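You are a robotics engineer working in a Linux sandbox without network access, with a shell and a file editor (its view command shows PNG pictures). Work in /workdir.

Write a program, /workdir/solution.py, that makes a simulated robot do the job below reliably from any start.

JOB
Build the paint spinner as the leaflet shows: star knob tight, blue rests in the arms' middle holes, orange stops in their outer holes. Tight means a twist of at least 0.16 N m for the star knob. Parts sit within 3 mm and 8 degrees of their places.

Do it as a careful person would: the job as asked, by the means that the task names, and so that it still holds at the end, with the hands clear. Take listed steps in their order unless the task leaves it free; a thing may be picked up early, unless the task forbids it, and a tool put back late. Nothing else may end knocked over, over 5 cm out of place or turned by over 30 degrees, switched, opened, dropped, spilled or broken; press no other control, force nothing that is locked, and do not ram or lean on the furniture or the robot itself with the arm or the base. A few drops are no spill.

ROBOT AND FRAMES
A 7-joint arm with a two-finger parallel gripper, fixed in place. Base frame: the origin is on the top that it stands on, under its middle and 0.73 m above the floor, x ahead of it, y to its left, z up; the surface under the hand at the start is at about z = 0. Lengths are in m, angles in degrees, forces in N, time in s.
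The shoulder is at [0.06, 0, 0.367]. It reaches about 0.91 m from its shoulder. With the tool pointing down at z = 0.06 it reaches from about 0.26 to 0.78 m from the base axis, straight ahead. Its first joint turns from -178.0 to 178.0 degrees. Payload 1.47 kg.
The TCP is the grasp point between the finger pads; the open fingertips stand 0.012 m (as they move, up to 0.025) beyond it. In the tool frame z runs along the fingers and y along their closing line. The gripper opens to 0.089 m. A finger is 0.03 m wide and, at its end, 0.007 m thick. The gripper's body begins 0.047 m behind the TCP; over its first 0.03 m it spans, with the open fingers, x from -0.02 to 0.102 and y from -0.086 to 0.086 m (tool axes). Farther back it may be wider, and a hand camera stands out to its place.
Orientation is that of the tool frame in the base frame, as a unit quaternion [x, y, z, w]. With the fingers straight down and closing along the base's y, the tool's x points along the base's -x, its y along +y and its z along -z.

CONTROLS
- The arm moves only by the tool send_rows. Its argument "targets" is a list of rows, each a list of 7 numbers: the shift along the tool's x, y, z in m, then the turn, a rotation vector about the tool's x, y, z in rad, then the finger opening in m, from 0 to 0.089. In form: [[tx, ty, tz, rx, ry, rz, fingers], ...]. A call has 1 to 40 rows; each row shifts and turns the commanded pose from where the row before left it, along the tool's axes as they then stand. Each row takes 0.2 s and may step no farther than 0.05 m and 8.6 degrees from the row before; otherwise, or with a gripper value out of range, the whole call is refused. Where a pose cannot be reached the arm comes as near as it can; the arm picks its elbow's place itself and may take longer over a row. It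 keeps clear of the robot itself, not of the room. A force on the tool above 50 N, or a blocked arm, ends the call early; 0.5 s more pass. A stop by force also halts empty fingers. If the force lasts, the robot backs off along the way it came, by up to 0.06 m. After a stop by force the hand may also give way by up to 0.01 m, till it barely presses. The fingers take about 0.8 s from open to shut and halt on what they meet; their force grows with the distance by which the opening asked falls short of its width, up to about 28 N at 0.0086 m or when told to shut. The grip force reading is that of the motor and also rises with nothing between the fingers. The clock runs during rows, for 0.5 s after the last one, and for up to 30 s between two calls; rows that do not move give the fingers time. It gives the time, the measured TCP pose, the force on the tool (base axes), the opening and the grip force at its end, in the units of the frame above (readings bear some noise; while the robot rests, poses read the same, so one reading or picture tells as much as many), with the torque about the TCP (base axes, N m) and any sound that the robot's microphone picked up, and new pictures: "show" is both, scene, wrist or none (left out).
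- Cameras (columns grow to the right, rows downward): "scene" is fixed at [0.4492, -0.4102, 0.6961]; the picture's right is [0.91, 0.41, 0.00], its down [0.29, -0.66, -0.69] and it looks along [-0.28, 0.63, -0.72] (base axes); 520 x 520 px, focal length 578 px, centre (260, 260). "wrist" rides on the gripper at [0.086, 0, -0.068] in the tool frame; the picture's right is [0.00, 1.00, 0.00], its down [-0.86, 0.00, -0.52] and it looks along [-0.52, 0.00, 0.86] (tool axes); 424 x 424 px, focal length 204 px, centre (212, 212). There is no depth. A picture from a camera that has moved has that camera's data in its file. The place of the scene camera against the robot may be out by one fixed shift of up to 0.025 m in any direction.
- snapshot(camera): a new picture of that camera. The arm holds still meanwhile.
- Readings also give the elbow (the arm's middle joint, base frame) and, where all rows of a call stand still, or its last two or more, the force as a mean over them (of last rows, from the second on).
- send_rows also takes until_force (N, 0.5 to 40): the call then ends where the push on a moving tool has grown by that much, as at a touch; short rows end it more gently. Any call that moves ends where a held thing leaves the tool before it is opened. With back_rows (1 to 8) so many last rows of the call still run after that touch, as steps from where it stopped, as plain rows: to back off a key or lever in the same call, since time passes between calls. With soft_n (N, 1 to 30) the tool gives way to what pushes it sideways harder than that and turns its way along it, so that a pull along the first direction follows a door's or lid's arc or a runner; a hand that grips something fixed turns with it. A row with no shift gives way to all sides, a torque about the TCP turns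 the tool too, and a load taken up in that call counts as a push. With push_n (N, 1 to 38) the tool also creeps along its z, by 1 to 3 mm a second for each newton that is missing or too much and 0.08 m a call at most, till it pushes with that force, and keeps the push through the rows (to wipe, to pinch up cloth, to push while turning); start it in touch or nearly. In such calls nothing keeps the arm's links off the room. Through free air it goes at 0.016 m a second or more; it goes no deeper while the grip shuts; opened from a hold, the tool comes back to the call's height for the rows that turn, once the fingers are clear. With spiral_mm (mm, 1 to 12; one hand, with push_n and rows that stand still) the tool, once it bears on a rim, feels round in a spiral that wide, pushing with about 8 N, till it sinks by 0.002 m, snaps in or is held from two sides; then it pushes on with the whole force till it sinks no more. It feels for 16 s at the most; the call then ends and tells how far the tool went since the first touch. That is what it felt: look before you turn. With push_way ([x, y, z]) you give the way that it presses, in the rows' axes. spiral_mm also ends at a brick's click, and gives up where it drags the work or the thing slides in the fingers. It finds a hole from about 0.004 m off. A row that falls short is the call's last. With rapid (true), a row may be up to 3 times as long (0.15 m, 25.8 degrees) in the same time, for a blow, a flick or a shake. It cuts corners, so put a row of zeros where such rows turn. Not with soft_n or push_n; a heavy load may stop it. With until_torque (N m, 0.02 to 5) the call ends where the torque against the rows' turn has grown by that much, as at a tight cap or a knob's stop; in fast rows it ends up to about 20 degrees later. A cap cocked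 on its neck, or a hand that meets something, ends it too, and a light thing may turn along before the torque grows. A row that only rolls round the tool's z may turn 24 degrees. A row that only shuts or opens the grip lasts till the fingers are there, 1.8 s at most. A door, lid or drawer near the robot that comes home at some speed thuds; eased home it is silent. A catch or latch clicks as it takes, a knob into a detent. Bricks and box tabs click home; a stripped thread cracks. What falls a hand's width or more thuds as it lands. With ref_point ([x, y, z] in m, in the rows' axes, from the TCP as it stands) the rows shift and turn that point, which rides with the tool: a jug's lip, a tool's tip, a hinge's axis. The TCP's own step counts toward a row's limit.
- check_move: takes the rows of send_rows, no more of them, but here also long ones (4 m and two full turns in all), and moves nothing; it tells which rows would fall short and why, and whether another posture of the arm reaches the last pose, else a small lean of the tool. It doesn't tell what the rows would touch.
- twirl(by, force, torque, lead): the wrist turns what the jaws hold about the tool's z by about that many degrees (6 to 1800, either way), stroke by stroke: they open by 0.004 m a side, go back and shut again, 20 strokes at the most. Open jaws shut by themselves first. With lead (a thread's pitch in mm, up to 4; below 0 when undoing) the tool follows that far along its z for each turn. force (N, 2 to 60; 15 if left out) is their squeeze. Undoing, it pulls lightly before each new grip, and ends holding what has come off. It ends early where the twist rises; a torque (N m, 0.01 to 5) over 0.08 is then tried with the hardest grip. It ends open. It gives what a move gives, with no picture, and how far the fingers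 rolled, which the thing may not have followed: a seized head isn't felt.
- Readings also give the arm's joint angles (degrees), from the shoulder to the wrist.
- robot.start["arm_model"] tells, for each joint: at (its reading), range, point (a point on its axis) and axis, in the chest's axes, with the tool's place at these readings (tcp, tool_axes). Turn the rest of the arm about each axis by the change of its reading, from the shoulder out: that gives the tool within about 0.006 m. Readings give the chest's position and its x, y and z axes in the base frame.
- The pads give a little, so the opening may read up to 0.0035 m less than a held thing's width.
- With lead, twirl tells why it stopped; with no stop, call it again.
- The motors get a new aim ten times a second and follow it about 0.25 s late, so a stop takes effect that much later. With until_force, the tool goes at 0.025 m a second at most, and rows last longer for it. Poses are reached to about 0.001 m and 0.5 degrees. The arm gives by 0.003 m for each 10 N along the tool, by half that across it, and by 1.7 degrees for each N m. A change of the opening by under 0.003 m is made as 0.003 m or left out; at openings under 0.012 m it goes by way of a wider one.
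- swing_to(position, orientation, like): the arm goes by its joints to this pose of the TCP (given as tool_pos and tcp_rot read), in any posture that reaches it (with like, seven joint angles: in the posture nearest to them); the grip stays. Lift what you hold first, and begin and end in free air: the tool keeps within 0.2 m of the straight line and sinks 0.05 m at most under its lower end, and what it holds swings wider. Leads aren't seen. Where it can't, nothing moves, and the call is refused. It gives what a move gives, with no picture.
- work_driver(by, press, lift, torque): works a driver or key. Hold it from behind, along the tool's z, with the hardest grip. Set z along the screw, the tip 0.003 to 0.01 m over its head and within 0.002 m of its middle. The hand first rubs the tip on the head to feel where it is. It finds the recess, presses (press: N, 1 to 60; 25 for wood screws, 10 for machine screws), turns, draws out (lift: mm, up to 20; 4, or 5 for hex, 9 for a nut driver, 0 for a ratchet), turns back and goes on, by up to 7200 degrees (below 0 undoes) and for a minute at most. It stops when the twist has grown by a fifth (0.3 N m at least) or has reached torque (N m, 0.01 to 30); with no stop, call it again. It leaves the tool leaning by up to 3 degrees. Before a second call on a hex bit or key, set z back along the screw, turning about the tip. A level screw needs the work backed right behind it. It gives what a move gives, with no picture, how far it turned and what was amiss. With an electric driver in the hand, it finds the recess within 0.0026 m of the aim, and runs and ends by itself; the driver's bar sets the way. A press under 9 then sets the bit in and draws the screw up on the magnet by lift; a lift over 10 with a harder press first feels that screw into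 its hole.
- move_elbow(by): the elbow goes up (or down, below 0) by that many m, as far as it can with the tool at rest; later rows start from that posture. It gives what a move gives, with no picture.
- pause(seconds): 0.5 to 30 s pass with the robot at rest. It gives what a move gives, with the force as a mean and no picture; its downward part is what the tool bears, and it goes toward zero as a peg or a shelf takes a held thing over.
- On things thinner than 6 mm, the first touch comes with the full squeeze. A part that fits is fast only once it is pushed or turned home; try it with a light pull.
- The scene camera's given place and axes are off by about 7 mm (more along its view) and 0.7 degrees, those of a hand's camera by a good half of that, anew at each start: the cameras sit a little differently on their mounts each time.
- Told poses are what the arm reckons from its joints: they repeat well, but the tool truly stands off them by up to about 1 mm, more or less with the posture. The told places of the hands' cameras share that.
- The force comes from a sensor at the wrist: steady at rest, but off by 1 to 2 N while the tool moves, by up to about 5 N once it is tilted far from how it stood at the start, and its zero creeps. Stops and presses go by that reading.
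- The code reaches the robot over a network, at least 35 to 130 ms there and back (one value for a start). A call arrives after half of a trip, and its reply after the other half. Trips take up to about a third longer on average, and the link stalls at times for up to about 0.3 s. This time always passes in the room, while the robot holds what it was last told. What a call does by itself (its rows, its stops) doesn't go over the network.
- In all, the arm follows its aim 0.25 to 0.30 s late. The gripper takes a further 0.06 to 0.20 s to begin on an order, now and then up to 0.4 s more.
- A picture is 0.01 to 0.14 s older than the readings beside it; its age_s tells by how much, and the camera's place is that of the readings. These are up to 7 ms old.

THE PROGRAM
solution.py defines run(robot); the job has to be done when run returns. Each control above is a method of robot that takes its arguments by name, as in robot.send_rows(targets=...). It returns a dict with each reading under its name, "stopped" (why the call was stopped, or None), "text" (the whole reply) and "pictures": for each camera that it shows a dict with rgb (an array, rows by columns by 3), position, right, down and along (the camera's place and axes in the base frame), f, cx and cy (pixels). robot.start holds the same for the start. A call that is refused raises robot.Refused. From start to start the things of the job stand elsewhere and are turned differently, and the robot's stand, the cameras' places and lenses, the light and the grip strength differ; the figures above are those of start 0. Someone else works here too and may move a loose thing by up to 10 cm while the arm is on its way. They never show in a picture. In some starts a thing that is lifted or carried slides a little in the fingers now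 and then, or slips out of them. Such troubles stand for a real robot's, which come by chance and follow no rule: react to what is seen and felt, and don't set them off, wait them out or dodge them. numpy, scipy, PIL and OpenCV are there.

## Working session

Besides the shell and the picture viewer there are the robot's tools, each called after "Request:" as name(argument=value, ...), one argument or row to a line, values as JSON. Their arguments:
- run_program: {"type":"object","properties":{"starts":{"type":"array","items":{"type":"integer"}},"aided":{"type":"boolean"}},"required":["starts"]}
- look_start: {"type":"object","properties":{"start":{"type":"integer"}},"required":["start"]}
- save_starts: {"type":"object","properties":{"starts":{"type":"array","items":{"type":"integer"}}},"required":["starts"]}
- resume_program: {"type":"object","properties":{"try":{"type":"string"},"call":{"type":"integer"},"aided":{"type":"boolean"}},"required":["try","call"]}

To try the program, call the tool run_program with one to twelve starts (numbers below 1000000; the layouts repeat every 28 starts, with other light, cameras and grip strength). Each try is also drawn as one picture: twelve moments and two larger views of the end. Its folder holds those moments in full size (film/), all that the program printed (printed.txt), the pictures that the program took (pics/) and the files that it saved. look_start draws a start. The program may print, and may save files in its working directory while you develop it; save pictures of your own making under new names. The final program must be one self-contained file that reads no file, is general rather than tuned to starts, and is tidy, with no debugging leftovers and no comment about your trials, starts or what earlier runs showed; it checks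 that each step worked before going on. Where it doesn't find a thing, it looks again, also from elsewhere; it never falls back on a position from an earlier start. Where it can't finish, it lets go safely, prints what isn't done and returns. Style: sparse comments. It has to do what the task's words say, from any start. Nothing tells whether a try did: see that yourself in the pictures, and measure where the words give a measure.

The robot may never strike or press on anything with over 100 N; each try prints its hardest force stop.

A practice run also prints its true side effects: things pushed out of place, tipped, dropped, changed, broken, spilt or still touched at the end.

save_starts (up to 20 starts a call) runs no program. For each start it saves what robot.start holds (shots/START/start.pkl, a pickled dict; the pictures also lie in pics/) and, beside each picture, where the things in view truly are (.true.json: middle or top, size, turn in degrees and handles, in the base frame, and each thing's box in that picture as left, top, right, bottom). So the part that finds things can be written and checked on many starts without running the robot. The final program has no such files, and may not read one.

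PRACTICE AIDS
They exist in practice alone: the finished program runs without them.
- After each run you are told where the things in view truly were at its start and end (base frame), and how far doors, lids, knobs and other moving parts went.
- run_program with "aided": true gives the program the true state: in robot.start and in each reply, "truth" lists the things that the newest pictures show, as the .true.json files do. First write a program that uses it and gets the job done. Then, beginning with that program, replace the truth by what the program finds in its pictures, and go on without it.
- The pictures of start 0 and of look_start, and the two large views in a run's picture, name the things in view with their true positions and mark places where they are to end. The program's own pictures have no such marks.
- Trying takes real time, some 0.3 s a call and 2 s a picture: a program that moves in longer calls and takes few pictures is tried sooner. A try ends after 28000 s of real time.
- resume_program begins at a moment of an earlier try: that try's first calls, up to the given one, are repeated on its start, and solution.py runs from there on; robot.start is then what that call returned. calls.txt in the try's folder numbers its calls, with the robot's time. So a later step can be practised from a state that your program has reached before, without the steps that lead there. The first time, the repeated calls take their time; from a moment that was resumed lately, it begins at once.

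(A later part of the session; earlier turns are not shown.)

```bash
cd /workdir && sed -n 1,330p src/h_build.py
```

```text
# ---------------------------------------------------------------- building

ORDER = (BEARING, HUB, ARM, KNOB, REST, STOP)
PEG_HOLE = {REST: HOLES[1], STOP: HOLES[2]}
ARM_TOP, SEATED = 0.072, 0.0022


def entry_of(shape):
    """The height of a part's underside where it meets the stud or its hole."""
    return ARM_TOP if shape in PEG_HOLE else STUD_TOP


def holes_in(arm, shape):
    """The poses of a peg in the two holes that an arm has for it."""
    up = arm.T if arm.T[2, 2] > 0 else arm.T @ pose(2 * ARM.middle, X * np.pi)
    return up @ SPINS[::12] @ pose((PEG_HOLE[shape], 0, ARM.height - PIN))


class Builder(Bench):
    def __init__(self, robot):
        super().__init__(robot)
        self.cross, self.width, self.retreat = 0.0, 0.0, None
        self.stocked = self.tight = False

    def due(self):
        return next((shape for shape in ORDER if len(self.mounted(shape)) < STOCK[shape]), None)

    def notch_down(self):
        return bool(self.mounted(ARM))

    def seats(self, shape):
        """The poses in which the next part of a shape may be mounted, what it then rides on, and a cost for each."""
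        centre = self.foot.T[:3, 3] + Z * SEAT[shape]
        if shape in PEG_HOLE:
            poses, bases = [], []
            for arm in self.mounted(ARM):
                for T in holes_in(arm, shape):
                    hole = T[:3, 3] + PIN * T[:3, 2]
                    if all(norm((peg.middle - hole)[:2]) > 0.012 for peg in self.mounted(shape)):
                        poses += list(pose((*hole[:2], centre[2]), Z * bearing_of(T[:3, 0])) @ SPINS[::2])
                        bases += [arm] * len(SPINS[::2])
            return np.array(poses), bases, np.resize(np.abs(SPINS[::2, 1, 0]), len(poses))
        if shape is ARM:
            hub, first = self.mounted(HUB)[0], self.mounted(ARM)
            poses = pose(centre, Z * bearing_of((first or [hub])[0].T[:3, 0])) @ SPINS[::6]
            poses = poses[1::2] @ pose(2 * ARM.middle, X * np.pi) if first else poses
            return poses, [hub] * len(poses), np.zeros(len(poses))
        poses = pose(centre, Z * self.cross) @ SPINS[::6 if shape is HUB else 1]
        return poses, [self.foot] * len(poses), np.zeros(len(poses))

    def seat_access(self, thing, grips, least=0.0012):
        shape = thing.shape
        places, _, costs = self.seats(shape)
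        slack = 0.002 if shape in PEG_HOLE else 0
        rise = entry_of(shape) + 0.025 - SEAT[shape] - slack
        access = Access(WIDTH[shape], shifted(places, Z * slack), grips, self.room(thing), rise, costs, least)
        access.cost += 10 * ramp(-access.tools[..., 2, 0], 0.5, 0.9)
        if shape is KNOB:
            access.cost[:, (grips[:, 2, 2] > -np.cos(rad(5))) | (np.abs(grips[:, 0, 3]) > 0.0035)] = np.inf
        return access

    def on_spinner(self, thing):
        points = carry(thing.T, thing.shape.points)
        return any(solid.distance(points).min() < 0.004 for solid in solids_of(self.mounted(), thing) + self.foot.solids[2:])

    def pick_access(self, thing, grips, width=None, rise=0.02):
        rise = max(rise, self.on_spinner(thing) * (entry_of(thing.shape) + 0.012 - thing.middle[2] + thing.shape.middle[2]))
        places, costs = alike(thing.shape, thing.T), 0
        if thing.shape is ARM:  # the closing fingers roll it into line
            rolls = np.repeat(rad([0, 8, -8, 16, -16]), 2)
            places = np.tile(places, (5, 1, 1)) @ pose(ARM.middle, np.outer(rolls, X)) @ pose(-ARM.middle)
            costs = 5 * np.abs(rolls)
        solids = [solid for solid in self.room(thing) if not (thing.cornered and solid in self.cloths)]
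        access = Access(width or WIDTH[thing.shape], places, grips, solids, rise, costs)
        access.cost += np.random.default_rng(thing.tries).uniform(0, 3 * max(0, thing.tries - 1), access.cost.shape)
        return access

    def free_spots(self, thing):
        """A few roomy, level places among the things that stand on the table, or on the parts board."""
        long, boards = thing.shape is ARM, self.all(PARTS_BOARD)
        along, steps = np.linspace(-0.105, 0.105, 8) if long else [0], np.arange(-40, 41) * 0.016
        x, y, yaw = grid(steps, steps, rad(np.arange(0, 180, 15) if long else [0]))
        centre = (boards or [self.foot])[0].T
        spots = pose(centre[:3, 3] * (1, 1, 0), Z * bearing_of(centre[:3, 0])) @ pose(np.c_[x, y, 0 * x], np.outer(yaw, Z))
        ground = [carry(t.T, t.shape.points) for t in self.things if t.shape in GROUNDED]
        ground += [[solid.T[:3, 3]] for solid in STAND[1:2] + self.leaflet[:1]]
        for side in ConvexHull(np.concatenate(ground)[:, :2]).equations:
            spots = spots[spots[:, :2, 3] @ side[:2] + np.abs(spots[:, :2, 0] @ side[:2]) * along[-1] + side[2] < -0.025]
        lines = carry(spots, np.outer(along, X))
        gaps = np.min([solid.distance(lines + Z * z).min(1) for solid in STAND + self.room(thing, *boards) for z in (0.01, 0.06)], 0)
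        for board in solids_of(boards):
            beyond = (np.abs(board.local(lines)) - board.half)[..., :2].max(-1)
            on_it = beyond.max(1) < 0
            spots[on_it, 2, 3] = PARTS_BOARD.height
            gaps = np.minimum(gaps, np.where(on_it, 0.025 - beyond.max(1), beyond.min(1)))
        merit = np.minimum(gaps, 0.09) - 0.25 * np.abs(norm(spots[:, :3, 3] - SHOULDER) - 0.45) - (gaps < 0.033)
        chosen = []
        while len(chosen) < (12 if long else 3) and merit.max(initial=-1) > -0.5:
            chosen.append(spots[merit.argmax()])
            merit[norm(lines - lines[merit.argmax()]).max(1) < (0.035 if long else 0.09)] = -1
        return chosen

    def resting_places(self, thing):
        """Groups of alike poses in which a thing may be put down, and a cost for each group."""
        shape = thing.shape
        ways = [(np.eye(4), 3 * (shape in PEG_HOLE))]
        if shape is ARM:  # held across its thickness, it is let go leaning and falls flat
            ways = [(spin(X, rad(side + lean)), 4 * (bool(side) != self.notch_down())) for side in (0, 180) for lean in (0, 55, -55)]
        elif shape is not BEARING:
            ways += [(turn @ spin(Y, rad(tilt)), 0) for turn in SPINS[::3] for tilt in ((75, 100) if shape is KNOB else (90,))]
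        if thing is self.held and shape is not ARM:  # failing all else, with the tool straight down
            ways += [(turn @ spin(X, np.pi) @ pose(turn=turn_of(self.grip)), 15) for turn in SPINS[::3]]
        groups = []
        for spot, (way, cost) in itertools.product(self.free_spots(thing), ways):
            T = way @ pose(-shape.middle)
            poses = alike(shape, spot @ shifted(T, -Z * carry(T, shape.points)[:, 2].min()))
            groups.append((poses[::1 if shape in (HUB, ARM) else 2 if way[2, 2] > 0.5 else 12], cost))
        return groups

    def rest_access(self, thing, groups, grips, least=0.0012):
        if not groups:
            raise Trouble(f"no room to put the {thing.shape.name} down")
        places, costs = zip(*[(T, cost) for poses, cost in groups for T in poses])
        width = self.width if self.held else WIDTH[thing.shape]
        return Access(width, shifted(np.array(places), Z * 0.002), grips, self.room(thing), 0.025, costs, least)

    def approach(self, access, choose):
        """Travels to the start of the cheapest way in that the arm can follow; returns its (place, grip)."""
        for _ in range(8):
            grip = choose()
            if grip is None:
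                break
            i = access.best(grip)
            if not self.held:
                self.arm.fingers(access.opening[i])
            if self.arm.travel(access.q[i]) and self.arm.can_follow([way_out(access.tools[i], access.rise)[0], access.tools[i]]):
                return i
            access.cost[norm(access.q - access.q[i]) < 0.15] = np.inf
        return None

    def leave(self, rise):
        self.retreat, (lifted, away) = None, way_out(self.arm.T, rise)
        self.arm.go(lifted, 0.008)
        if self.held and self.held.shape is ARM and (shift := self.way_aside()).any():
            self.arm.go(shifted(lifted, shift), 0.008)
            away = shifted(away, shift)
        self.arm.go(away)

    def way_aside(self):
        """The shortest level shift that takes the load out from under whatever overhangs it."""
        far, way = np.c_[[0, 0], grid((0.025, 0.05, 0.08, 0.12), rad(np.arange(0, 360, 30)))]
        shifts = far[:, None] * heading(way)
        path = np.r_[np.linspace(0 * shifts, shifts, 6), np.linspace(shifts, shifts + 0.1 * Z, 8)]
        spheres = np.r_[finger_balls(self.width), hand_balls(self.width), self.arm.load]
        gaps = clearance(carry_balls(pose(path.reshape(-1, 3)) @ self.arm.T, spheres), STAND + self.room(), 0.005)
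        return shifts[np.argmax(gaps.reshape(len(path), -1).min(0) - 0.03 * far)]

    def grasp(self, thing, access, choose):
        """Closes the fingers on a thing; returns the chosen (place, grip)."""
        i = self.approach(access, choose)
        if i is None:
            raise Trouble(f"no way to take the {thing.shape.name}")
        before = thing.T
        self.confirm(thing)
        change = thing.T @ inverse(before)
        tool = change @ access.tools[i]
        self.retreat = way_out(tool, access.rise)[0]
        if self.arm.feel(self.retreat, 0.005, 8) or self.arm.feel(shifted(tool, Z * 0.004), 0.004, 6):
            raise Trouble(f"the fingers met something on their way to the {thing.shape.name}")
        self.arm.settle(shifted(tool, Z * 0.004), 0.0006)
        if self.arm.feel(tool, 0.002, 5):
            self.arm.line(shifted(self.arm.T, Z * 0.001))
        self.arm.fingers(0)
        if not min(access.width, WIDTH.get(thing.shape, 1)) - 0.0045 < self.arm.opening < access.width + 0.0045:
            self.arm.fingers(access.opening[i])
            raise Trouble(f"the fingers missed the {thing.shape.name}")
        drift = (inverse(self.arm.T) @ tool)[:3, 3] * (1, 0, 1)
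        self.grip = pose(drift) @ inverse(access.tools[i]) @ access.places[i[0]]
        return i

    def pick(self, thing, access, choose):
        _, grip = self.grasp(thing, access, choose)
        if thing.shape is KNOB and norm(thing.T[:3, 3] - self.foot.T[:3, 3] - Z * (SEAT[KNOB] + 0.005)) < 0.008:
            self.unscrew()
        self.held, self.width, self.arm.load = thing, self.arm.opening, carry_balls(self.grip, thing.shape.balls)
        thing.cornered = 0
        self.leave(access.rise)
        return grip

    def release(self, rise):
        thing, self.held = self.held, None
        thing.T, self.arm.load = self.arm.T @ self.grip, self.arm.load[:0]
        self.arm.fingers(max(self.arm.order, self.arm.opening + 0.008, WIDTH[thing.shape] + 0.008))
        self.leave(rise)

    def holding(self):
        """Whether the thing that was picked is still between the fingers; if not, it is looked for anew."""
        if self.held and self.arm.opening < 0.4 * self.width:
            self.held, self.arm.load, self.stocked = None, self.arm.load[:0], False
        return bool(self.held)

    def measure_grip(self, view):
        """Fits the held thing's pose in the hand, allowing for its having slid or swung."""
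        if not self.holding():
            raise Moved("the part slipped out of the fingers")
        shape, blockers, tool = self.held.shape, self.blockers(self.held), view.tool
        pad = pose(Z * (fingertip(self.arm.opening) - 0.006))
        turns = rad([0, 15, 30, 45] if shape is KNOB else [0])
        x, z, pitch, turn = grid((0, -0.005, 0.005), (0, -0.004, 0.004, 0.009), rad([0, -8, 8, -18, 18, -32, 32]), turns)
        slipped = tool @ pad @ pose(np.c_[x, 0 * x, z], np.outer(pitch, Y)) @ inverse(pad) @ self.grip @ spin(Z, turn)
        spread = (0.004, 0.04, 0.004) if shape is ARM else (0.03, 0.04, 0.04)
        poses = refine(shape, slipped, [view], blockers, stiffness((0.0015, 0.0008, 0.0012), spread, tool), (5, 4, 3, 2, 2))
        scores = judge(shape, poses, [view], blockers)[0]
        best = np.argmax(scores - 0.08 * np.any([x, z, pitch], 0))
        if scores[best] > 0.18:
            self.grip, self.held.T = inverse(tool) @ poses[best] @ spin(Z, -turn[best]), poses[best]
            self.arm.load = carry_balls(self.grip, shape.balls)

    def put_down(self, groups):
        thing = self.held
        access = self.rest_access(thing, groups, self.grip[None], -0.001)
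        i = self.approach(access, lambda: cheapest(0, access))
        if i is None:
            raise Trouble(f"no way to put the {thing.shape.name} down")
        self.retreat = way_out(access.tools[i], access.rise)[0]
        if not self.arm.feel(self.retreat, 0.005, 4) and not self.arm.feel(shifted(access.tools[i], Z * 0.005), 0.003, 3):
            self.arm.feel(shifted(access.tools[i], -Z * 0.006), 0.001, 2)
        self.release(access.rise)

    def regrasp(self, thing, grips, costs, pick, seat):
        """Puts a thing down in the pose from which the fewest and easiest grips lead to its seat."""
        groups = self.resting_places(thing)
        rest = self.rest_access(thing, groups, grips)
        for end in (pick, seat, rest):
            end.check(np.flatnonzero(~end.checked))
        ends = np.cumsum([len(poses) for poses, _ in groups])
        there = np.array([cost.min(0) for cost in np.split(rest.cost, ends[:-1])])
        onward = (there + costs + seat.cost.min(0)).min(1)
        for _ in range(2):
            onward = np.minimum(onward, 5 + (there + costs + (there + onward[:, None]).min(0)).min(1))
        options = there + onward[:, None]
        grip = self.pick(thing, pick, lambda: cheapest(costs + options.min(0), pick))
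        self.measure_grip(self.view())
        self.put_down([(poses, cost) for (poses, _), cost in zip(groups, options[:, grip]) if np.isfinite(cost)])

    def bring_out(self, thing, groups):
        """Takes a thing by any grip that has room, and puts it down in one of the groups of poses."""
        ways = [(costs, self.pick_access(thing, grips, width, rise)) for rise in (0.02, LOW_RISE)
                for grips, costs, width in spare_holds(thing.shape, alike(thing.shape, thing.T)[0]) if len(grips)]
        ways = [way for way in ways if cheapest(*way) is not None]
        thing.cornered += 1
        if not ways:
            if thing.cornered > 3:
                self.refute(thing)
            raise Trouble(f"no way to take the {thing.shape.name}")
        costs, pick = ways[(thing.cornered - 1) // 2 % len(ways)]
        self.pick(thing, pick, lambda: cheapest(costs, pick))
        self.put_down(groups)

    def turn_over(self, thing):
        """Stands an arm on one end and lays it down on its other face; it pivots between the pads."""
        spots = np.array([T for spot in self.free_spots(thing) for T in spot @ SPINS[::12]]).reshape(-1, 4, 4)
        turned = spin(X, np.pi * self.notch_down()) @ pose(-ARM.middle)
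        places = spots @ pose((-0.105, 0, 0.003), -Y * rad(70)) @ pose(X * ARM_REACH) @ turned

        def choose(grips, costs, stand, *pick):
            while len(spots) and (grip := cheapest(costs, stand, *pick)) is not None:
                i = stand.best(grip)
                q, reached = postures(laying_down(stand.tools[i], grips[grip], spots[i[0]]), stand.q[i])
                if reached.all() and self.arm.gaps(q[:-1], WIDTH[ARM], np.zeros((0, 4)), self.room(thing)).min() > 0.004:
                    return grip
                stand.cost[i] = np.inf
            return None

        grips, costs = end_holds()
        pick, stand = self.pick_access(thing, grips), Access(WIDTH[ARM], places, grips, self.room(thing), 0.03, steep=-0.4)
        if choose(grips, costs, stand, pick) is None:
            groups = self.resting_places(thing)
            for poses, _ in groups:
                if poses[0, 2, 2] * thing.T[2, 2] > 0.7 and choose(grips, costs, stand, Access(WIDTH[ARM], poses, grips, self.room(thing), 0.02)) is not None:
                    return self.bring_out(thing, [(other, 10 * (other is not poses)) for other, _ in groups])
            raise Trouble("no room to turn the arm over")
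        self.pick(thing, pick, lambda: choose(grips, costs, stand, pick))
        stand = Access(WIDTH[ARM], places, self.grip[None], self.room(thing), 0.03, steep=-0.4)
        i = self.approach(stand, lambda: choose([self.grip], 0, stand))
        if i is None or not self.arm.feel(shifted(stand.tools[i], -Z * 0.015), 0.002, 2):
            raise Trouble("no way to stand the arm on its end")
        self.arm.send(self.arm.rows_through(laying_down(self.arm.T, self.grip, spots[i[0]])), until_force=15)
        laid = spots[i[0]] @ pose((-END_GRIP, 0, ARM.middle[2])) @ turned
        self.grip = inverse(self.arm.T) @ shifted(laid, (held_end(self.arm.T @ self.grip) - spots[i[0], :3, 3]) * (1, 1, 0))
        self.release(0.025)

    def fetch(self, thing):
        """Picks a part up with a grip in which it can be mounted."""
        grips, costs = holds_on(thing.shape)
        for _ in range(5):
            self.locate(thing)
            pick, seat = self.pick_access(thing, grips), self.seat_access(thing, grips)
            if cheapest(costs, pick) is None:
                self.bring_out(thing, self.resting_places(thing))
            elif thing.shape is ARM and (thing.T[2, 2] < 0) != self.notch_down():
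                self.turn_over(thing)
            elif cheapest(costs, pick, seat) is None:
                self.regrasp(thing, grips, costs, pick, seat)
            else:
                self.pick(thing, pick, lambda: cheapest(costs, pick, seat))
                if thing.shape is not ARM or self.arm.opening < WIDTH[ARM] + 0.001:
                    return
                self.put_down(self.resting_places(thing))  # it is caught by its edges
        raise Trouble(f"no grip serves to mount the {thing.shape.name}")

    def hover(self):
        """Brings the held part over a seat and measures both; returns the seat's number."""
        for _ in range(4):
            access = self.seat_access(self.held, self.grip[None], -0.0005)
            i = self.approach(access, lambda: cheapest(0, access))
            if i is None:
                break
            self.retreat = None
            if not self.arm.feel(way_out(access.tools[i], access.rise)[0], 0.005, 5):
                view, before = self.view(), self.seats(self.held.shape)[0][i[0]]
                self.measure_grip(view)
                if self.follow_spinner([view], 0.0015):
                    tool = self.seats(self.held.shape)[0][i[0]] @ inverse(self.grip)
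                    if self.arm.miss(shifted(tool, Z * access.rise)) < 0.009:
                        return i[0]
                    continue
            self.arm.go(shifted(self.arm.T, Z * 0.04))
            self.measure_spinner()
        raise Trouble(f"no way to bring the {self.held.shape.name} to its seat")
```

```bash
cd /workdir && sed -n 330,640p src/h_build.py
```

```text
        raise Trouble(f"no way to bring the {self.held.shape.name} to its seat")

    def height_over(self, seat):
        return ((self.arm.T @ self.grip)[2, 3] - seat[2, 3])

    def lower(self, seat, offset):
        """Lowers the held part onto a seat; tells whether it got there."""
        shape, arm = self.held.shape, self.arm
        tool, entry = shifted(seat, offset) @ inverse(self.grip), entry_of(shape) - SEAT[shape]
        self.retreat = shifted(tool, Z * (entry + 0.025))
        above = shifted(tool, Z * (entry + (0.007 if shape in PEG_HOLE else 0.004)))
        if arm.feel(above, 0.004, 4):
            return False
        arm.settle(above, 0.0003)
        if shape is KNOB:
            if arm.feel(tool, 0.001, 3) and entry - 0.003 < self.height_over(seat) < entry + 0.002:
                arm.send([[0, 0, 0, 0, 0, 0, arm.order]] * 5, push_n=8, spiral_mm=2, push_way=(-arm.T[2, :3]).tolist())
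            return 0.003 < self.height_over(seat) < entry - 0.003
        if shape in PEG_HOLE:
            arm.feel(shifted(tool, -Z * 0.001), 0.0015, 2.5)
            return self.height_over(seat) < 0.0032
        touched = arm.feel(shifted(tool, Z * (entry - 0.016)), 0.0015, 3)
        if touched and self.height_over(seat) > entry - 0.005:
            return False
        for turn in rad([0, 0, 2, -4, 6, -8, 10, -12]):
            if touched:
                arm.robot.pause(seconds=0.5)
                give = np.clip(np.array(arm.reply["contact_force"]) * (1, 1, 0) * 2e-4, -0.001, 0.001)
                about = pose(seat[:3, 3], Z * turn * (shape is ARM)) @ pose(-seat[:3, 3])
                arm.line(shifted(about @ arm.T, give + Z * 0.002))
            touched = arm.feel(shifted(arm.T, -Z * max(0, self.height_over(seat) - 0.004)), 0.003, 4) \
                or arm.feel(shifted(arm.T, -Z * (self.height_over(seat) + 0.001)), 0.0015, 3)
            if self.height_over(seat) < 0.003:
                return True
        return False

    def tighten(self):
        for _ in range(6):
            stopped = self.arm.twirl(720, torque=0.25)
            if stopped and "no room" not in stopped:
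                return "rose to the torque" in stopped
        return False

    def unscrew(self):
        self.tight = False
        for _ in range(6):
            if "come off" in self.arm.twirl(-720, force=28):
                return self.arm.fingers(0)
        raise Trouble("the star knob does not come off")

    def find_on_seat(self, thing, seat, views, turns=(0,)):
        """Measures how high a part sits over its seat; None if it is not there at all."""
        shape, blockers = thing.shape, self.blockers(thing)
        rises = np.arange(0, entry_of(shape) - SEAT[shape] + 0.003, 0.0045 if shape is ARM else 0.003)
        rise, turn = grid(rises, rad(range(0, 60, 12) if shape is KNOB else turns))
        starts = nudged(shape, seat, np.outer(rise, np.eye(6)[2]) + np.outer(turn, np.eye(6)[5]))
        poses = refine(shape, starts, views, blockers, stiffness((0.0008, 0.0008, 0.0015), (0.02, 0.02, 0.1)), (4, 3, 2, 2))
        scores, merits = judge(shape, poses, views, blockers)
        best = np.argmax(np.where(merits > merits.max() - 40, scores - 0.05 * (rise > 0), -1))
        if scores[best] > 0.28:
            thing.T = poses[best]
            return thing.T[2, 3] - seat[2, 3]
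        return None

    def seat_of(self, thing, base):
        """Where a part that was let go over its base belongs, as the base now stands."""
        shape = thing.shape
        if shape in PEG_HOLE:
            return min(holes_in(base, shape), key=lambda T: norm(T[:3, 3] - thing.middle))
        T = levelled(shape, thing.T)
        return shifted(T, self.foot.T[:3, 3] + Z * SEAT[shape] + shape.middle - carry(T, shape.middle[None])[0])

    def sits(self, thing, base, views):
        height = self.find_on_seat(thing, self.seat_of(thing, base), views)
        return height is not None and abs(height) < SEATED

    def mount_part(self, thing):
        shape = thing.shape
        self.fetch(thing)
        for along, across in ((0, 0), (0, 0), (1, 0), (-1, 0), (0, 1), (0, -1)):
            i = self.hover()
            seats, bases, _ = self.seats(shape)
            side = unit(self.arm.T[:3, 1] * (1, 1, 0))
            if self.lower(seats[i], 0.0018 * (along * np.cross(side, Z) + across * side)):
                break
            self.back_off()
        else:
            raise Trouble(f"the {shape.name} does not go in")
        if shape is KNOB:
            self.tight = self.tighten()
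        self.release(entry_of(shape) + 0.02 - SEAT[shape])
        if shape is KNOB and not self.tight:
            raise Moved("the star knob does not come tight")
        views = [self.view()] if shape in PEG_HOLE else []
        if not (views and self.follow_spinner(views, 0.0015) and self.sits(thing, bases[i], views)):
            if not self.sits(thing, bases[i], self.measure_spinner(thing)):
                raise Moved(f"the {shape.name} does not sit in its place")
        thing.base = bases[i]

    def spinner_gaps(self, frames):
        """The room that the finished spinner, and the hand over it, would have in each pose."""
        spoke = np.r_[balls((0.03, 0, 0.066), (0.112, 0, 0.066), 0.017, 5), [[0.11, 0, 0.105, 0.02], [0.1, 0, 0.15, 0.03]]]
        ring = carry_balls(SPINS[::2], np.array([[0.09, 0, 0.19, 0.03]])).reshape(-1, 4)
        outline = np.r_[carry_balls(SPINS[::6], spoke).reshape(-1, 4), ring]
        return clearance(carry_balls(frames, outline), STAND + self.leaflet + self.cloths, 0.04)

    def sites(self, part):
        """Shifts of the foot, each with its best turn of the cross, best first."""
        here, rotor = self.foot.T[:3, 3] * (1, 1, 0), self.mounted(ARM) or self.mounted(HUB)
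        far, way = np.c_[[0, 0], grid(np.r_[np.arange(0.016, 0.05, 0.0075), np.arange(0.06, 0.17, 0.015)], rad(np.arange(0, 360, 15)))]
        shifts = far[:, None] * heading(way)
        loose = [thing for thing in self.things if thing is not self.foot and not thing.base]
        path = np.array([balls(here + Z * 0.005, here + shift + Z * 0.005, FOOT.radius, 6) for shift in shifts])
        gaps = np.array([clearance(path, [solid]) for solid in solids_of(loose) + self.cloths + self.leaflet + STAND[1:2]])
        squeeze = (np.minimum(0.008, gaps[:, :1]) - gaps).max(0)
        effort = 4 + 20 * far + 300 * np.maximum(squeeze, 0) + 6 * (norm(here + shifts - self.foot.home[:3, 3]) > 0.048)
        effort = np.where(squeeze > 0.006, np.inf, effort * (far > 0))

        turns = np.outer((1, -1), rad(np.arange(0, 46, 5)))
        frames = pose((here + shifts)[:, None, None], (turns + (bearing_of(rotor[0].T[:3, 0]) if rotor else 0))[..., None] * Z)
        gaps = self.spinner_gaps(frames.reshape(-1, 4, 4)).reshape(frames.shape[:3])
        cost = effort[:, None, None] + 40 * ramp(gaps, 0.004, -0.02) + 9 * ramp(gaps, 0.018, 0.002) ** 2 + ramp(gaps, 0.04, 0)
        cost += 3 * bool(rotor) * (turns != 0)
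        if self.mounted(ARM):
            cost[np.minimum.accumulate(gaps, -1) < np.minimum(gaps[..., :1], 0) - 0.002] = np.inf
        tips = carry(frames, HOLES[2] * SPINS[::6, :3, 0])
        cost += 8 * ramp(norm(tips - SHOULDER).min(-1), 0.24, 0.1) ** 2 + 10 * ramp(norm(tips - SHOULDER).max(-1), 0.68, 0.78)
        for thing in loose:
            if thing.sure and thing.shape in (KNOB, REST, STOP):
                cost += 4 * ramp(norm((tips - thing.middle)[..., :2]).min(-1), 0.07, 0.02) ** 2
        rides = norm((part.middle - here)[:2]) < FOOT.radius
        aside, along = np.sort(np.abs(carry(inverse(frames[:1] if rides else frames), part.middle[None])[..., 0, :2])).transpose(3, 0, 1, 2)
        cost += 50 * part.cornered * ramp(np.hypot(aside, np.maximum(along - ARM_REACH, 0)), 0.11, 0)
        options = [(row.min(), shift, turns.flat[row.argmin()]) for shift, row in zip(shifts, cost)] + [(cost[0, 0, 0], shifts[0], 0)]
        return [option[1:] for option in sorted(options, key=lambda option: option[0])]

    def make_room(self, part):
        """Slides the foot and turns the rotor if the arms, or the hand at a part, would lack room."""
        self.foot.tries += 1
        for attempt in range(5 * bool(self.foot.tries % 3)):
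            for shift, turn in self.sites(part):
                if not shift.any() and not (turn and self.mounted(HUB)):
                    self.cross, self.foot.tries = turn, 0
                    return
                if not attempt or (self.slide_foot(shift) if shift.any() else self.turn_rotor(turn)):
                    break
            self.measure_spinner()

    def take_hold(self, thing, width, grips, costs, riders, change, rise):
        """Grasps a piece of the spinner, if a grip has room both before and after a change of its pose."""
        solids = self.room(self.foot, *self.mounted())
        ends = [Access(width, (T @ thing.T)[None], grips, solids + [solid.moved(T) for solid in riders], rise) for T in (np.eye(4), change)]
        return cheapest(costs, *ends) is not None and bool(self.grasp(thing, ends[0], lambda: cheapest(costs, *ends)))

    def slide_foot(self, shift):
        """Drags the foot by its spindle; tells whether there was a grip for that."""
        foot = self.foot
        top = max([0.04] + [SEAT[thing.shape] + thing.shape.height for thing in self.mounted(BEARING, HUB, ARM)])
        width, band = (WIDTH[KNOB], (0.086, 0.095)) if self.mounted(KNOB) else (0.012 if top < 0.06 else 0.009, (top, STUD_TOP))
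        grips, costs = round_holds(width, band, (band[0] + 0.008, band[1] - 0.005), bearing_of(shift) + rad([45, 90, 135, -45, -90, -135]))
        costs, grips = costs + 3 * np.abs(grips[:, 0, :3] @ unit(shift)), grips @ pose(-foot.T[:3, 3]) @ foot.T
        riders, rise = solids_of(self.mounted(), *self.mounted(KNOB)) + foot.solids[:2], STUD_TOP + 0.02 - band[0]
        if not self.take_hold(foot, width, grips, costs, riders, pose(shift), rise):
            return False
        start = self.arm.T
        bearing_weight = {"push_n": 13, "push_way": start[2, :3].tolist()}
        self.arm.send([[0, 0, 0, 0, 0, 0, 0]] * 4, **bearing_weight)
        self.arm.feel(shifted(self.arm.T, shift), 0.002, 35, **bearing_weight)
        self.arm.fingers(width + 0.018)
        self.move(foot, shifted(foot.T, (self.arm.T - start)[:3, 3] * (1, 1, 0)))
        self.leave(rise)
        return True

    def turn_rotor(self, angle):
        """Turns the rotor by an arm or by the hub; tells whether there was a grip for that."""
        hub, centre = self.mounted(HUB)[0], self.foot.T[:3, 3]
        arc = pose(centre, np.outer(np.linspace(0, angle, 9)[1:], Z)) @ pose(-centre)
        for thing in (self.mounted(ARM) or [hub])[::-1]:
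            grips, costs = holds_on(thing.shape)
            grips = np.concatenate([grips @ turn for turn in alike(thing.shape, np.eye(4))])
            riders = solids_of([self.foot, *self.mounted()], thing)
            if self.take_hold(thing, WIDTH[thing.shape], grips, np.resize(costs, len(grips)), riders, arc[-1], 0.05):
                start = self.arm.T
                self.arm.send(self.arm.rows_through(arc @ start), until_force=12)
                self.arm.fingers(WIDTH[thing.shape] + 0.008)
                self.move(hub, pose(centre, Z * turn_of(self.arm.T @ inverse(start))[2]) @ pose(-centre) @ hub.T)
                self.leave(0.05)
                return True
        return False

    def back_off(self):
        """Leaves a tight place the way that the hand came."""
        if self.retreat is not None:
            self.leave(max(0, self.retreat[2, 3] - self.arm.T[2, 3]))

    def recover(self):
        """Ends with the hand empty and in free air."""
        self.back_off()
        self.arm.note(self.robot.pause(seconds=1))
        if self.holding():
            self.put_down(self.resting_places(self.held))

    def next_part(self, shape):
        loose = [thing for thing in self.all(shape) if not thing.base]
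        if not loose:
            raise Moved(f"a {shape.name} is missing")

        def rank(thing):
            wrong_way = shape is ARM and (thing.T[2, 2] < 0) != self.notch_down()
            return (thing.tries + 2.5 * wrong_way + 0.5 * (not thing.sure) - 6 * self.on_spinner(thing),
                    round(thing.T[2, 2], 1), -norm(thing.middle - self.foot.middle))

        return min(loose, key=rank)

    def inspect(self):
        """Looks the spinner over from all sides to see what is on it."""
        views = self.measure_spinner()
        views += self.look_round(self.foot, 2, 0.24, views)
        self.follow_spinner(views, 0.0015)
        if self.mounted(KNOB):
            self.count_pegs(views)
        else:
            self.check_spindle(views)

    def count_pegs(self, views):
        for shape, arm in itertools.product(PEG_HOLE, self.mounted(ARM)):
            for T in holes_in(arm, shape):
                peg = Thing(shape, T)
                there = [thing for thing in self.all(shape) if norm(thing.middle - peg.middle) < 0.012]
                self.things = [thing for thing in self.things if thing not in there]
                if self.sits(peg, arm, views):
                    peg.base, there = arm, [peg]
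                elif self.bears_out(peg, T, views, 0.25) is not None:
                    there = [thing for thing in there if not thing.base]
                self.things += there

    def check_spindle(self, views):
        """Sees whether the part that is due has got onto the spindle, and whether it sits."""
        shape = self.due()
        seats, bases, _ = self.seats(shape)
        part = Thing(shape, seats[0])
        self.things = [thing for thing in self.things
                       if thing.base or thing.shape is not shape or norm((thing.middle - part.middle)[:2]) > 0.012]
        turns = {HUB: range(0, 90, 15), ARM: range(-60, 61, 6) if self.mounted(ARM) else range(0, 180, 6)}.get(shape, [0])
        height = self.find_on_seat(part, part.T, views, turns)
        if height is not None:
            part.base = bases[0] if abs(height) < SEATED and (shape is not KNOB or self.tight) else None
            self.things.append(part)

    def take_stock(self):
        """Looks the table over, and finds all that is not where it was known to be."""
        if not self.surveys:
            self.arm.line(shifted(self.arm.T, Z * max(0, 0.37 - self.arm.T[2, 3])))
        views = self.survey()
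        if self.calibrated:
            self.forget_moved(views)
            self.inspect()
        else:
            self.learn_room(views)
        self.find_things(STOCK, views)
        self.stocked = True

    def step(self):
        """Does the next thing that is due; tells whether the job is done."""
        if not self.stocked:
            self.take_stock()
        shape = self.due()
        if shape is None:
            self.inspect()
            return self.due() is None
        thing = self.next_part(shape)
        if thing.cornered or not (shape is KNOB or self.on_spinner(thing)):
            self.make_room(thing)
        thing.tries += 1
        self.mount_part(thing)
        return False

    def build(self):
        troubles = 0
        while troubles < 30:
            try:
                if self.held or self.retreat is not None:
                    self.recover()
                if self.step():
                    break
            except (Trouble, self.robot.Refused) as trouble:
                print(f"Trying again: {trouble}")
                self.stocked &= not isinstance(trouble, Moved)
                troubles += 1
        self.finish()

    def finish(self):
        try:
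            self.recover()
        except (Trouble, self.robot.Refused):
            self.arm.feel(shifted(self.arm.T, -Z * self.arm.T[2, 3]), 0.003, 3)
            self.arm.fingers(self.arm.opening + 0.01)
        self.arm.line(shifted(self.arm.T, Z * max(0, 0.25 - self.arm.T[2, 3])))
        missing = [f"{STOCK[shape] - len(self.mounted(shape))} {shape.name}" for shape in ORDER
                   if len(self.mounted(shape)) < STOCK[shape]]
        print(f"Not mounted: {', '.join(missing)}." if missing else "The paint spinner is built.")


def run(robot):
    Builder(robot).build()
```

```bash
cd /workdir && cat src/e_find.py
```

```text
# ---------------------------------------------------------------- finding things

CELL = 0.0025


class Plan:
    """Several views laid over each other on level planes, as seen from above."""

    def __init__(self, views, blockers, low=(-0.4, -0.9), high=(0.95, 0.9)):
        self.views, self.low = views, np.array(low)
        self.size = tuple(np.int32((np.array(high) - low) / CELL))
        self.weights, self.likes = [], {}
        for view in views:
            side, eye = len(view.fine), view.camera[:3, 3]
            uv = np.mgrid[1.5:side:4, 1.5:side:4].T
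            rays = np.dstack([(uv - view.centre) / view.f, np.ones(uv.shape[:2])]) @ view.camera[:3, :3].T
            depth = (eye[2] - 0.015) / np.maximum(-rays[..., 2], 1e-3)
            seen = view.sees(eye + rays * depth[..., None], blockers) & (unit(rays)[..., 2] < -0.5)
            weight = cv2.erode(np.float32(seen / depth * unit(rays)[..., 2] ** 2), np.ones((3, 3)))
            self.weights.append(cv2.resize(weight, (side, side)))

    def spread(self, view, image, z):
        to_camera = inverse(view.camera)[:3] @ [[CELL, 0, self.low[0]], [0, CELL, self.low[1]], [0, 0, z], [0, 0, 1]]
        lens = np.array([[view.f, 0, view.centre[0]], [0, view.f, view.centre[1]], [0, 0, 1]])
        return cv2.warpPerspective(image, lens @ to_camera, self.size, flags=cv2.INTER_LINEAR | cv2.WARP_INVERSE_MAP)

    def mean(self, layers, z):
        """The weighted mean of one flattened layer per view, zero where nothing is seen, and where that is."""
        weights = [self.spread(view, weight, z) for view, weight in zip(self.views, self.weights)]
        return sum(w * layer for w, layer in zip(weights, layers)) / (sum(weights) + 0.2), 1 - 0.2 / (sum(weights) + 0.2)

    def colour(self, colour, z):
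        if colour not in self.likes:
            self.likes[colour] = [np.float32(likeness(colour, view.fine)) for view in self.views]
        return self.mean([self.spread(view, like, z) for view, like in zip(self.views, self.likes[colour])], z)

    def edges(self, z):
        return self.mean([edge_directions(self.spread(view, view.fine, z)) for view in self.views], z)[0]

    def place(self, row, column, z):
        return np.array([self.low[0] + column * CELL, self.low[1] + row * CELL, z])


def edge_directions(rgb):
    """Edges as complex numbers of up to unit size, turned by twice their normal's angle."""
    across, down, third = cv2.Sobel(rgb, -1, 1, 0), cv2.Sobel(rgb, -1, 0, 1), np.full(3, 1 / 3, np.float32)
    field = (across ** 2 - down ** 2) @ third + 2j * ((across * down) @ third)
    return field / (np.abs(field) + (0.5 * (rgb @ third + 40)) ** 2)


def grid_round(radius):
    span = np.arange(-int(radius / CELL) - 1, int(radius / CELL) + 2) * CELL
    return span + 1j * span[:, None]


def filtered(image, kernel):
    return cv2.filter2D(np.float32(image), -1, np.float32(kernel / np.abs(kernel).sum()), borderType=cv2.BORDER_CONSTANT)


def share(colour_map, patch):
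    like, seen = colour_map
    return filtered(like, patch) / (filtered(seen, patch) + 0.05)


def edge_share(edges, outline):
    """How well edge directions agree with an outline that is given in the same way."""
    return sum(filtered(part(edges), part(outline)) * np.abs(part(outline)).sum()
               for part in (np.real, np.imag)) / np.abs(outline).sum()


def bar_responses(shape, plan):
    length, width = shape.points[:, :2].max(0)
    wood, green = plan.colour("wood", 0.02), plan.colour("green", 0.008)
    for yaw in rad(np.arange(0, 180, 4 if shape is ARM else 6)):
        at = grid_round(shape.radius + 0.02) * np.exp(-1j * yaw)
        beyond = np.maximum(np.abs(at.real) - length, np.abs(at.imag) - width)
        inside, round_it = beyond < 0, np.abs(beyond - 0.011) < 0.007
        if shape is ARM:
            response = filtered(wood[0], inside) - 1.5 * share(wood, round_it)
        elif shape is PEG_BOARD:
            response = np.minimum(share(wood, beyond < -0.015), 1.5 * share(green, inside & (beyond > -0.013)))
        else:
            response = np.minimum(share(wood, inside) + filtered(green[0], inside), 3 * filtered(green[0], inside))
        yield response - (shape is not ARM) * share(green, round_it), 0.015 if shape is ARM else shape.height / 2, yaw


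def disc_responses(shape, plan):
    radius = 0.0165 if shape is KNOB else shape.radius
    at = grid_round(radius + 0.016)
    heights = {FOOT: (0.01,), HUB: (0.02, 0.03), BEARING: (0.009, 0.017), KNOB: (0.015, 0.028)}
    for z in heights.get(shape, (0.01, 0.024, 0.038)):
        like, round_it = plan.colour(shape.colour, z), np.abs(np.abs(at) - radius - 0.01) < 0.004
        response = share(like, np.abs(at) < 0.9 * radius)
        if shape is KNOB:
            sides = [share(like, round_it & ((at * 1j ** k).real > 0.7 * np.abs(at))) for k in range(4)]
            response = 5 * (response - (np.max(sides, 0) + np.median(sides, 0)) / 2)
        else:
            response -= share(like, round_it)
        if shape in heights:
            ring = np.exp(-((np.abs(at) - radius) / 0.002) ** 2 + 2j * np.angle(at))
            response = 0.4 * response + edge_share(plan.edges(z), ring)
        yield response, {FOOT: 0.043, HUB: z - 0.006, BEARING: z - 0.004, KNOB: z - 0.005}.get(shape, z), 0.0
    if shape in (HUB, BEARING):  # rolled onto its rim
        edges, half = plan.edges(1.8 * radius), min(shape.height / 2, 0.012)
        for yaw in rad(np.arange(7.5, 180, 15)):
            along, across = np.abs([(at / np.exp(1j * yaw)).real, (at / np.exp(1j * yaw)).imag])
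            ends = np.exp(-((along - radius) / 0.002) ** 2) * (across < half)
            faces = np.exp(-((across - half) / 0.002) ** 2) * (along < 0.8 * radius)
            yield edge_share(edges, (ends - faces) * np.exp(2j * yaw)), radius, 0.0


def spots(shape, plan, count):
    """The likeliest places for the middle of a shape, best first."""
    best, where = -1, 0
    for response, z, yaw in (bar_responses if shape.turns == 2 else disc_responses)(shape, plan):
        best, where = np.maximum(best, response), np.where(response > best, z + 1j * yaw, where)
    found = []
    while len(found) < count and best.max() > 0.15:
        row, column = np.unravel_index(best.argmax(), best.shape)
        found.append((pose(plan.place(row, column, where[row, column].real), Z * where[row, column].imag), best.max()))
        apart = np.maximum(shape.points[:, :2].max(0), 0.02) / CELL
        cv2.ellipse(best, ((float(column), float(row)), 2 * apart, np.degrees(where[row, column].imag)), -1, -1)
    return found


def attitudes(shape):
    """The ways a shape may lie, about its middle."""
    if shape is ARM:
        level = [pose(X * x, X * rad(roll)) for roll in (0, 30, 90, 150, 180, 210, 270, 330) for x in (-0.012, 0, 0.012)]
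        propped = [pose(Z * abs(pitch) / 20) @ spin(Y, pitch) @ spin(X, rad(roll))
                   for pitch in (-0.25, -0.1, 0.1, 0.25) for roll in (0, 90, 180, 270)]
        return np.array(level + propped)
    if shape in GROUNDED:
        return np.array([pose(shift, Z * yaw) for shift in (0 * X, X / 150, -X / 150, Y / 150, -Y / 150) for yaw in (0, 0.05, -0.05)])
    tilts = {0: 1, 22: 5, 60: 9, 90: 12, 125: 9, 180: 1}
    spins = np.arange(3) * 2 * np.pi / 3 / shape.turns if shape.turns else [0]
    tipped = [spin(heading(2 * np.pi * k / count), rad(tilt)) for tilt, count in tilts.items() for k in range(count)]
    return np.array([T @ spin(Z, angle) for T in tipped for angle in spins] + [shifted(spin(Z, angle), Z * rise)
                    for rise in (-0.008, 0, 0.008) for angle in np.r_[spins, spins + np.mean(spins) / 2]])


def levelled(shape, T):
    """The pose turned about the shape's middle till its axis is plumb."""
    up = T[:3, 2] * np.sign(T[2, 2])
    return nudged(shape, T, np.r_[0, 0, 0, unit(np.cross(up, Z)) * np.arccos(min(up[2], 1))])


def identify(shape, starts, views, blockers):
    """The pose that the views bear out best, searched from several starts, and its agreement."""
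    distance = min(norm(view.camera[:3, 3] - starts[0, :3, 3]) for view in views)
    wide = np.clip(1.7 / distance, 4.5, 10)
    belief = stiffness(0.012, 0.01 if shape in GROUNDED else 0.25)
    belief[5, 5] = 0.25 ** -2
    poses = refine(shape, starts, views, blockers, belief, (wide, 0.7 * wide, 4, 3))
    poses = poses[np.argsort(-judge(shape, poses, views, blockers)[1])[:6]]
    shakes = np.r_[np.zeros((1, 6)), np.eye(6)[:3] * 0.003, np.eye(6)[:3] * -0.003]
    if shape not in GROUNDED:
        shakes = np.r_[shakes, [np.r_[poses[0, :3, 2] * rise, poses[0, :3, 0] * np.pi] for rise in (-0.003, 0, 0.003)]]
    poses = np.concatenate([poses[1:], nudged(shape, poses[0], shakes)])
    poses = refine(shape, poses, views, blockers, belief, (4, 3, 3, 2, 2))
    scores, merits = judge(shape, poses, views, blockers)
    best, score = poses[merits.argmax()], scores[merits.argmax()]
    if shape is BEARING and best[2, 2] < 0:
        best = nudged(shape, best, np.r_[0, 0, 0, best[:3, 0] * np.pi])
    if abs(best[2, 2]) > np.cos(rad(12)):
        level = refine(shape, levelled(shape, best)[None], views, blockers, stiffness(0.005, (1e-3, 1e-3, 0.2)), (3, 2, 2))[0]
        level_score = agreement(shape, level, views, blockers)
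        if level_score > score - 0.04:
            best, score = level, level_score
    witnesses = sum(ramp(view.sees(carry(best, shape.points), blockers).mean(), 0.15, 0.4) for view in views)
    return best, score * min(1, witnesses / 2)  # slivers and single views prove little


def find_leaflet(views, blockers):
    """The standing leaflet as solids, from the features that its views share; empty if it isn't seen."""
    sift, features, points = cv2.SIFT_create(contrastThreshold=0.02), [], []
    for view in views:
        keys, marks = sift.detectAndCompute(cv2.resize(np.uint8(np.minimum(view.fine.mean(-1), 255)), None, fx=2, fy=2), None)
        if len(keys) > 10:
            uv = (np.array([key.pt for key in keys]) - 0.5) / 2
            rays = unit(np.c_[(uv - view.centre) / view.f, np.ones(len(uv))]) @ view.camera[:3, :3].T
            features.append((view.camera[:3, 3], rays, unit(np.sqrt(marks))))
    for (eye, rays, marks), (other_eye, other_rays, other_marks) in itertools.combinations(features, 2):
        base = other_eye - eye
        fits = np.abs(unit(np.cross(base, rays)) @ other_rays.T) < 0.02
        alike = np.where(fits, marks @ other_marks.T, 0)
        i = np.flatnonzero((alike.argmax(0)[alike.argmax(1)] == np.arange(len(rays))) & (alike.max(1) > 0.88))
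        a, b = rays[i], other_rays[alike.argmax(1)[i]]
        cos = (a * b).sum(1)
        along = (a @ base - cos * (b @ base)) / (1 - cos ** 2 + 1e-9)
        at = eye + a * along[:, None]
        points.append(at[(cos < 0.98) & (along > 0.1) & (along < 0.9) & (at[:, 2] > 0.03) & (at[:, 2] < LEAFLET_TOP)])
    points = np.concatenate(points + [np.zeros((0, 3))])
    if len(points) < 20:
        return []
    backs = heading(rad(np.arange(0, 360, 1.0)))
    depths = backs @ points.T - points[:, 2] / np.tan(LEAFLET_SLOPE)
    votes = np.array([np.convolve(np.histogram(row, 500, (-1, 1))[0], (1, 2, 2, 2, 1), "same") for row in depths])
    way, step = np.unravel_index(votes.argmax(), votes.shape)
    on_sheet = np.abs(depths[way] - (step + 0.5) / 250 + 1) < 0.008
    frame = spin(Z, rad(way)) @ pose(X * np.median(depths[way, on_sheet]))
    side = np.sort(carry(inverse(frame), points[on_sheet])[:, 1])
    side = side[np.abs(side - np.median(side)) < LEAFLET_WIDTH]
    if len(side) < 15 or np.ptp(points[on_sheet, 2]) < 0.1:
        return []
    low, high = min(side[2] - 0.02, side[-3] - LEAFLET_WIDTH + 0.005), max(side[-3] + 0.02, side[2] + LEAFLET_WIDTH - 0.005)
    starts = frame @ pose(np.outer(np.arange(low - 0.004, high - LEAFLET_WIDTH + 0.005, 0.004) + LEAFLET_WIDTH / 2, Y))
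    poses = refine(LEAFLET, starts, views, blockers, stiffness((0.003, 0.002, 0.001), (0.003, 0.003, 0.02)), (5, 4, 3, 2))
    scores = judge(LEAFLET, poses, views, blockers)[0]
    if scores.max() > 0.5:
        frame, (low, high) = poses[scores.argmax()], np.array([-1, 1]) * (LEAFLET_WIDTH / 2 + 0.004)
    solids = [box((-0.01, low, -0.05), (0.31, high, 0.003)).moved(LEANING), box((0.08, low, 0), (0.2, high, 0.13)),
              box((0.15, low, 0), (0.2, high, LEAFLET_TOP))]
    return [solid.moved(frame) for solid in solids]


def find_cloths(plan):
    """Boxes round the heaps of coloured cloth, level by level."""
    solids = []
    for z in (0.02, 0.05, 0.08):
        cloth = cv2.blur(plan.colour("red", z)[0] + plan.colour("yellow", z)[0], (5, 5))
        heap = cv2.morphologyEx(np.uint8(cloth > 0.6), cv2.MORPH_OPEN, np.ones((9, 9)))
        for contour in cv2.findContours(heap, cv2.RETR_EXTERNAL, cv2.CHAIN_APPROX_SIMPLE)[0]:
            (column, row), size, angle = cv2.minAreaRect(contour)
            if z == 0.02 or any(solid.distance(plan.place(row, column, z - 0.03)) < 0 for solid in solids):
                half = np.r_[np.array(size) * CELL * 0.43, 0.02]
                solids.append(Solid(pose(plan.place(row, column, z), Z * rad(angle)), half))
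    return solids


class Thing:
    """A thing on the table; once it is mounted, `base` is the thing that it rides on."""

    def __init__(self, shape, T, sure=True):
        self.shape, self.T, self.sure = shape, T, sure
        self.home, self.base, self.tries, self.cornered = T, None, 0, 0

    @property
    def middle(self):
        return carry(self.T, self.shape.middle[None])[0]

    @property
    def solids(self):
        return [solid.moved(self.T) for solid in self.shape.solids]


def solids_of(things, *but):
    return [solid for thing in things if thing not in but for solid in thing.solids]


def calibrate(mount, things, views, blockers, reaches):
    """Adjusts the camera's mount and the things' poses together till all views agree."""
    for reach in reaches:
        A, b = np.zeros((6 * len(things) + 6,) * 2), np.zeros(6 * len(things) + 6)
        A[:6, :6] = stiffness((0.002, 0.002, 0.005), 0.006)
        error = inverse(CAMERA) @ mount
        b[:6] = -A[:6, :6] @ np.r_[error[:3, 3], turn_of(error)]
        for k, thing in enumerate(things, 1):
            own, others = np.r_[6 * k:6 * k + 6], blockers + solids_of(things, thing)
            A[np.ix_(own, own)] += stiffness(0.004, 0.03)
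            if thing.shape in GROUNDED:
                ground = np.array([0, 0, 0.0005 ** -2, 0.002 ** -2, 0.002 ** -2, 0])
                A[own, own] += ground
                b[own] += ground * np.r_[-thing.T[:3, 3], np.cross(thing.T[:3, 2], Z)]
            for view in views:
                match, camera = Match(thing.shape, thing.T[None], view, others, reach), view.camera
                borne, due = match.weight @ match.support, match.weight.sum()
                if borne > 0.35 * due:
                    J = np.c_[-match.slope @ camera[:3, :3], np.cross(match.slope, match.points - camera[:3, 3]) @ camera[:3, :3],
                              match.slope, np.cross(match.points - thing.middle, match.slope)]
                    weighted, both = J.T * match.trust(0.6 * reach) / reach ** 2, np.r_[:6, own]
                    A[np.ix_(both, both)] += weighted @ J
                    b[both] += weighted @ match.offset
        steps = 1.2 * np.linalg.solve(A, b).reshape(-1, 6)
        mount[:] = mount @ pose(steps[0, :3], steps[0, 3:])
        for thing, step in zip(things, steps[1:]):
            thing.T = nudged(thing.shape, thing.T, step)


def clearest(views, point, blockers):
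    probes = point + np.r_[np.eye(3), -np.eye(3)] * 0.012
    return sorted(views, key=lambda view: -view.sees(probes, blockers).mean() / norm(view.camera[:3, 3] - point))[:4]


def discover(shape, plan, known, blockers, count, refuted=()):
    """Up to so many new things of a shape in the plan's views, best first; refuted ones count against their places."""
    found, best = [], 0
    likely = count + sum(thing.shape is shape for thing in [*known, *refuted]) + 3
    for rank, (T, response) in enumerate(spots(shape, plan, likely + 7)):
        if rank >= likely and sum(score > 0.45 for _, score, _ in found) >= count:
            break
        doubt = 0.6 ** sum(thing.shape is shape and norm(thing.middle - T[:3, 3]) < 0.025 for thing in refuted)
        taken = crowded(Thing(shape, shifted(T, Z * 0.004) @ pose(-shape.middle)), known)
        in_reach = norm(T[:3, 3] - SHOULDER) < 0.87 and STAND[1].distance(T[:3, 3]) > 0.01
        if in_reach and not taken and (len(found) < count or response > 0.5 * best):
            T, score = identify(shape, T @ attitudes(shape) @ pose(-shape.middle), clearest(plan.views, T[:3, 3], blockers),
                                blockers + solids_of(known))
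            if score > 0.22 and Thing(shape, T).middle[2] < 0.13:
                found.append((doubt * (response + score), doubt * score, Thing(shape, T, score > 0.35)))
                best = max(best, doubt * response)
    new = []
    for _, _, thing in sorted(found, key=lambda entry: -entry[0]):
        if len(new) < count and not crowded(thing, known + new):
            new.append(thing)
    return new


def crowded(thing, things):
    """Whether another thing takes up the room that this one would need."""
    boards = (PARTS_BOARD, PEG_BOARD)
    if thing.shape in boards:
        return any(solid.distance(thing.middle) < 0.04 for solid in solids_of(t for t in things if t.shape in boards))
    core = carry(thing.T, thing.shape.middle + np.outer((0, 0.08, -0.08) if thing.shape is ARM else (0,), X))
    return any(solid.distance(core).min() < (-0.003 if other.shape in boards else 0.003)
               for other in things for solid in other.solids)
```

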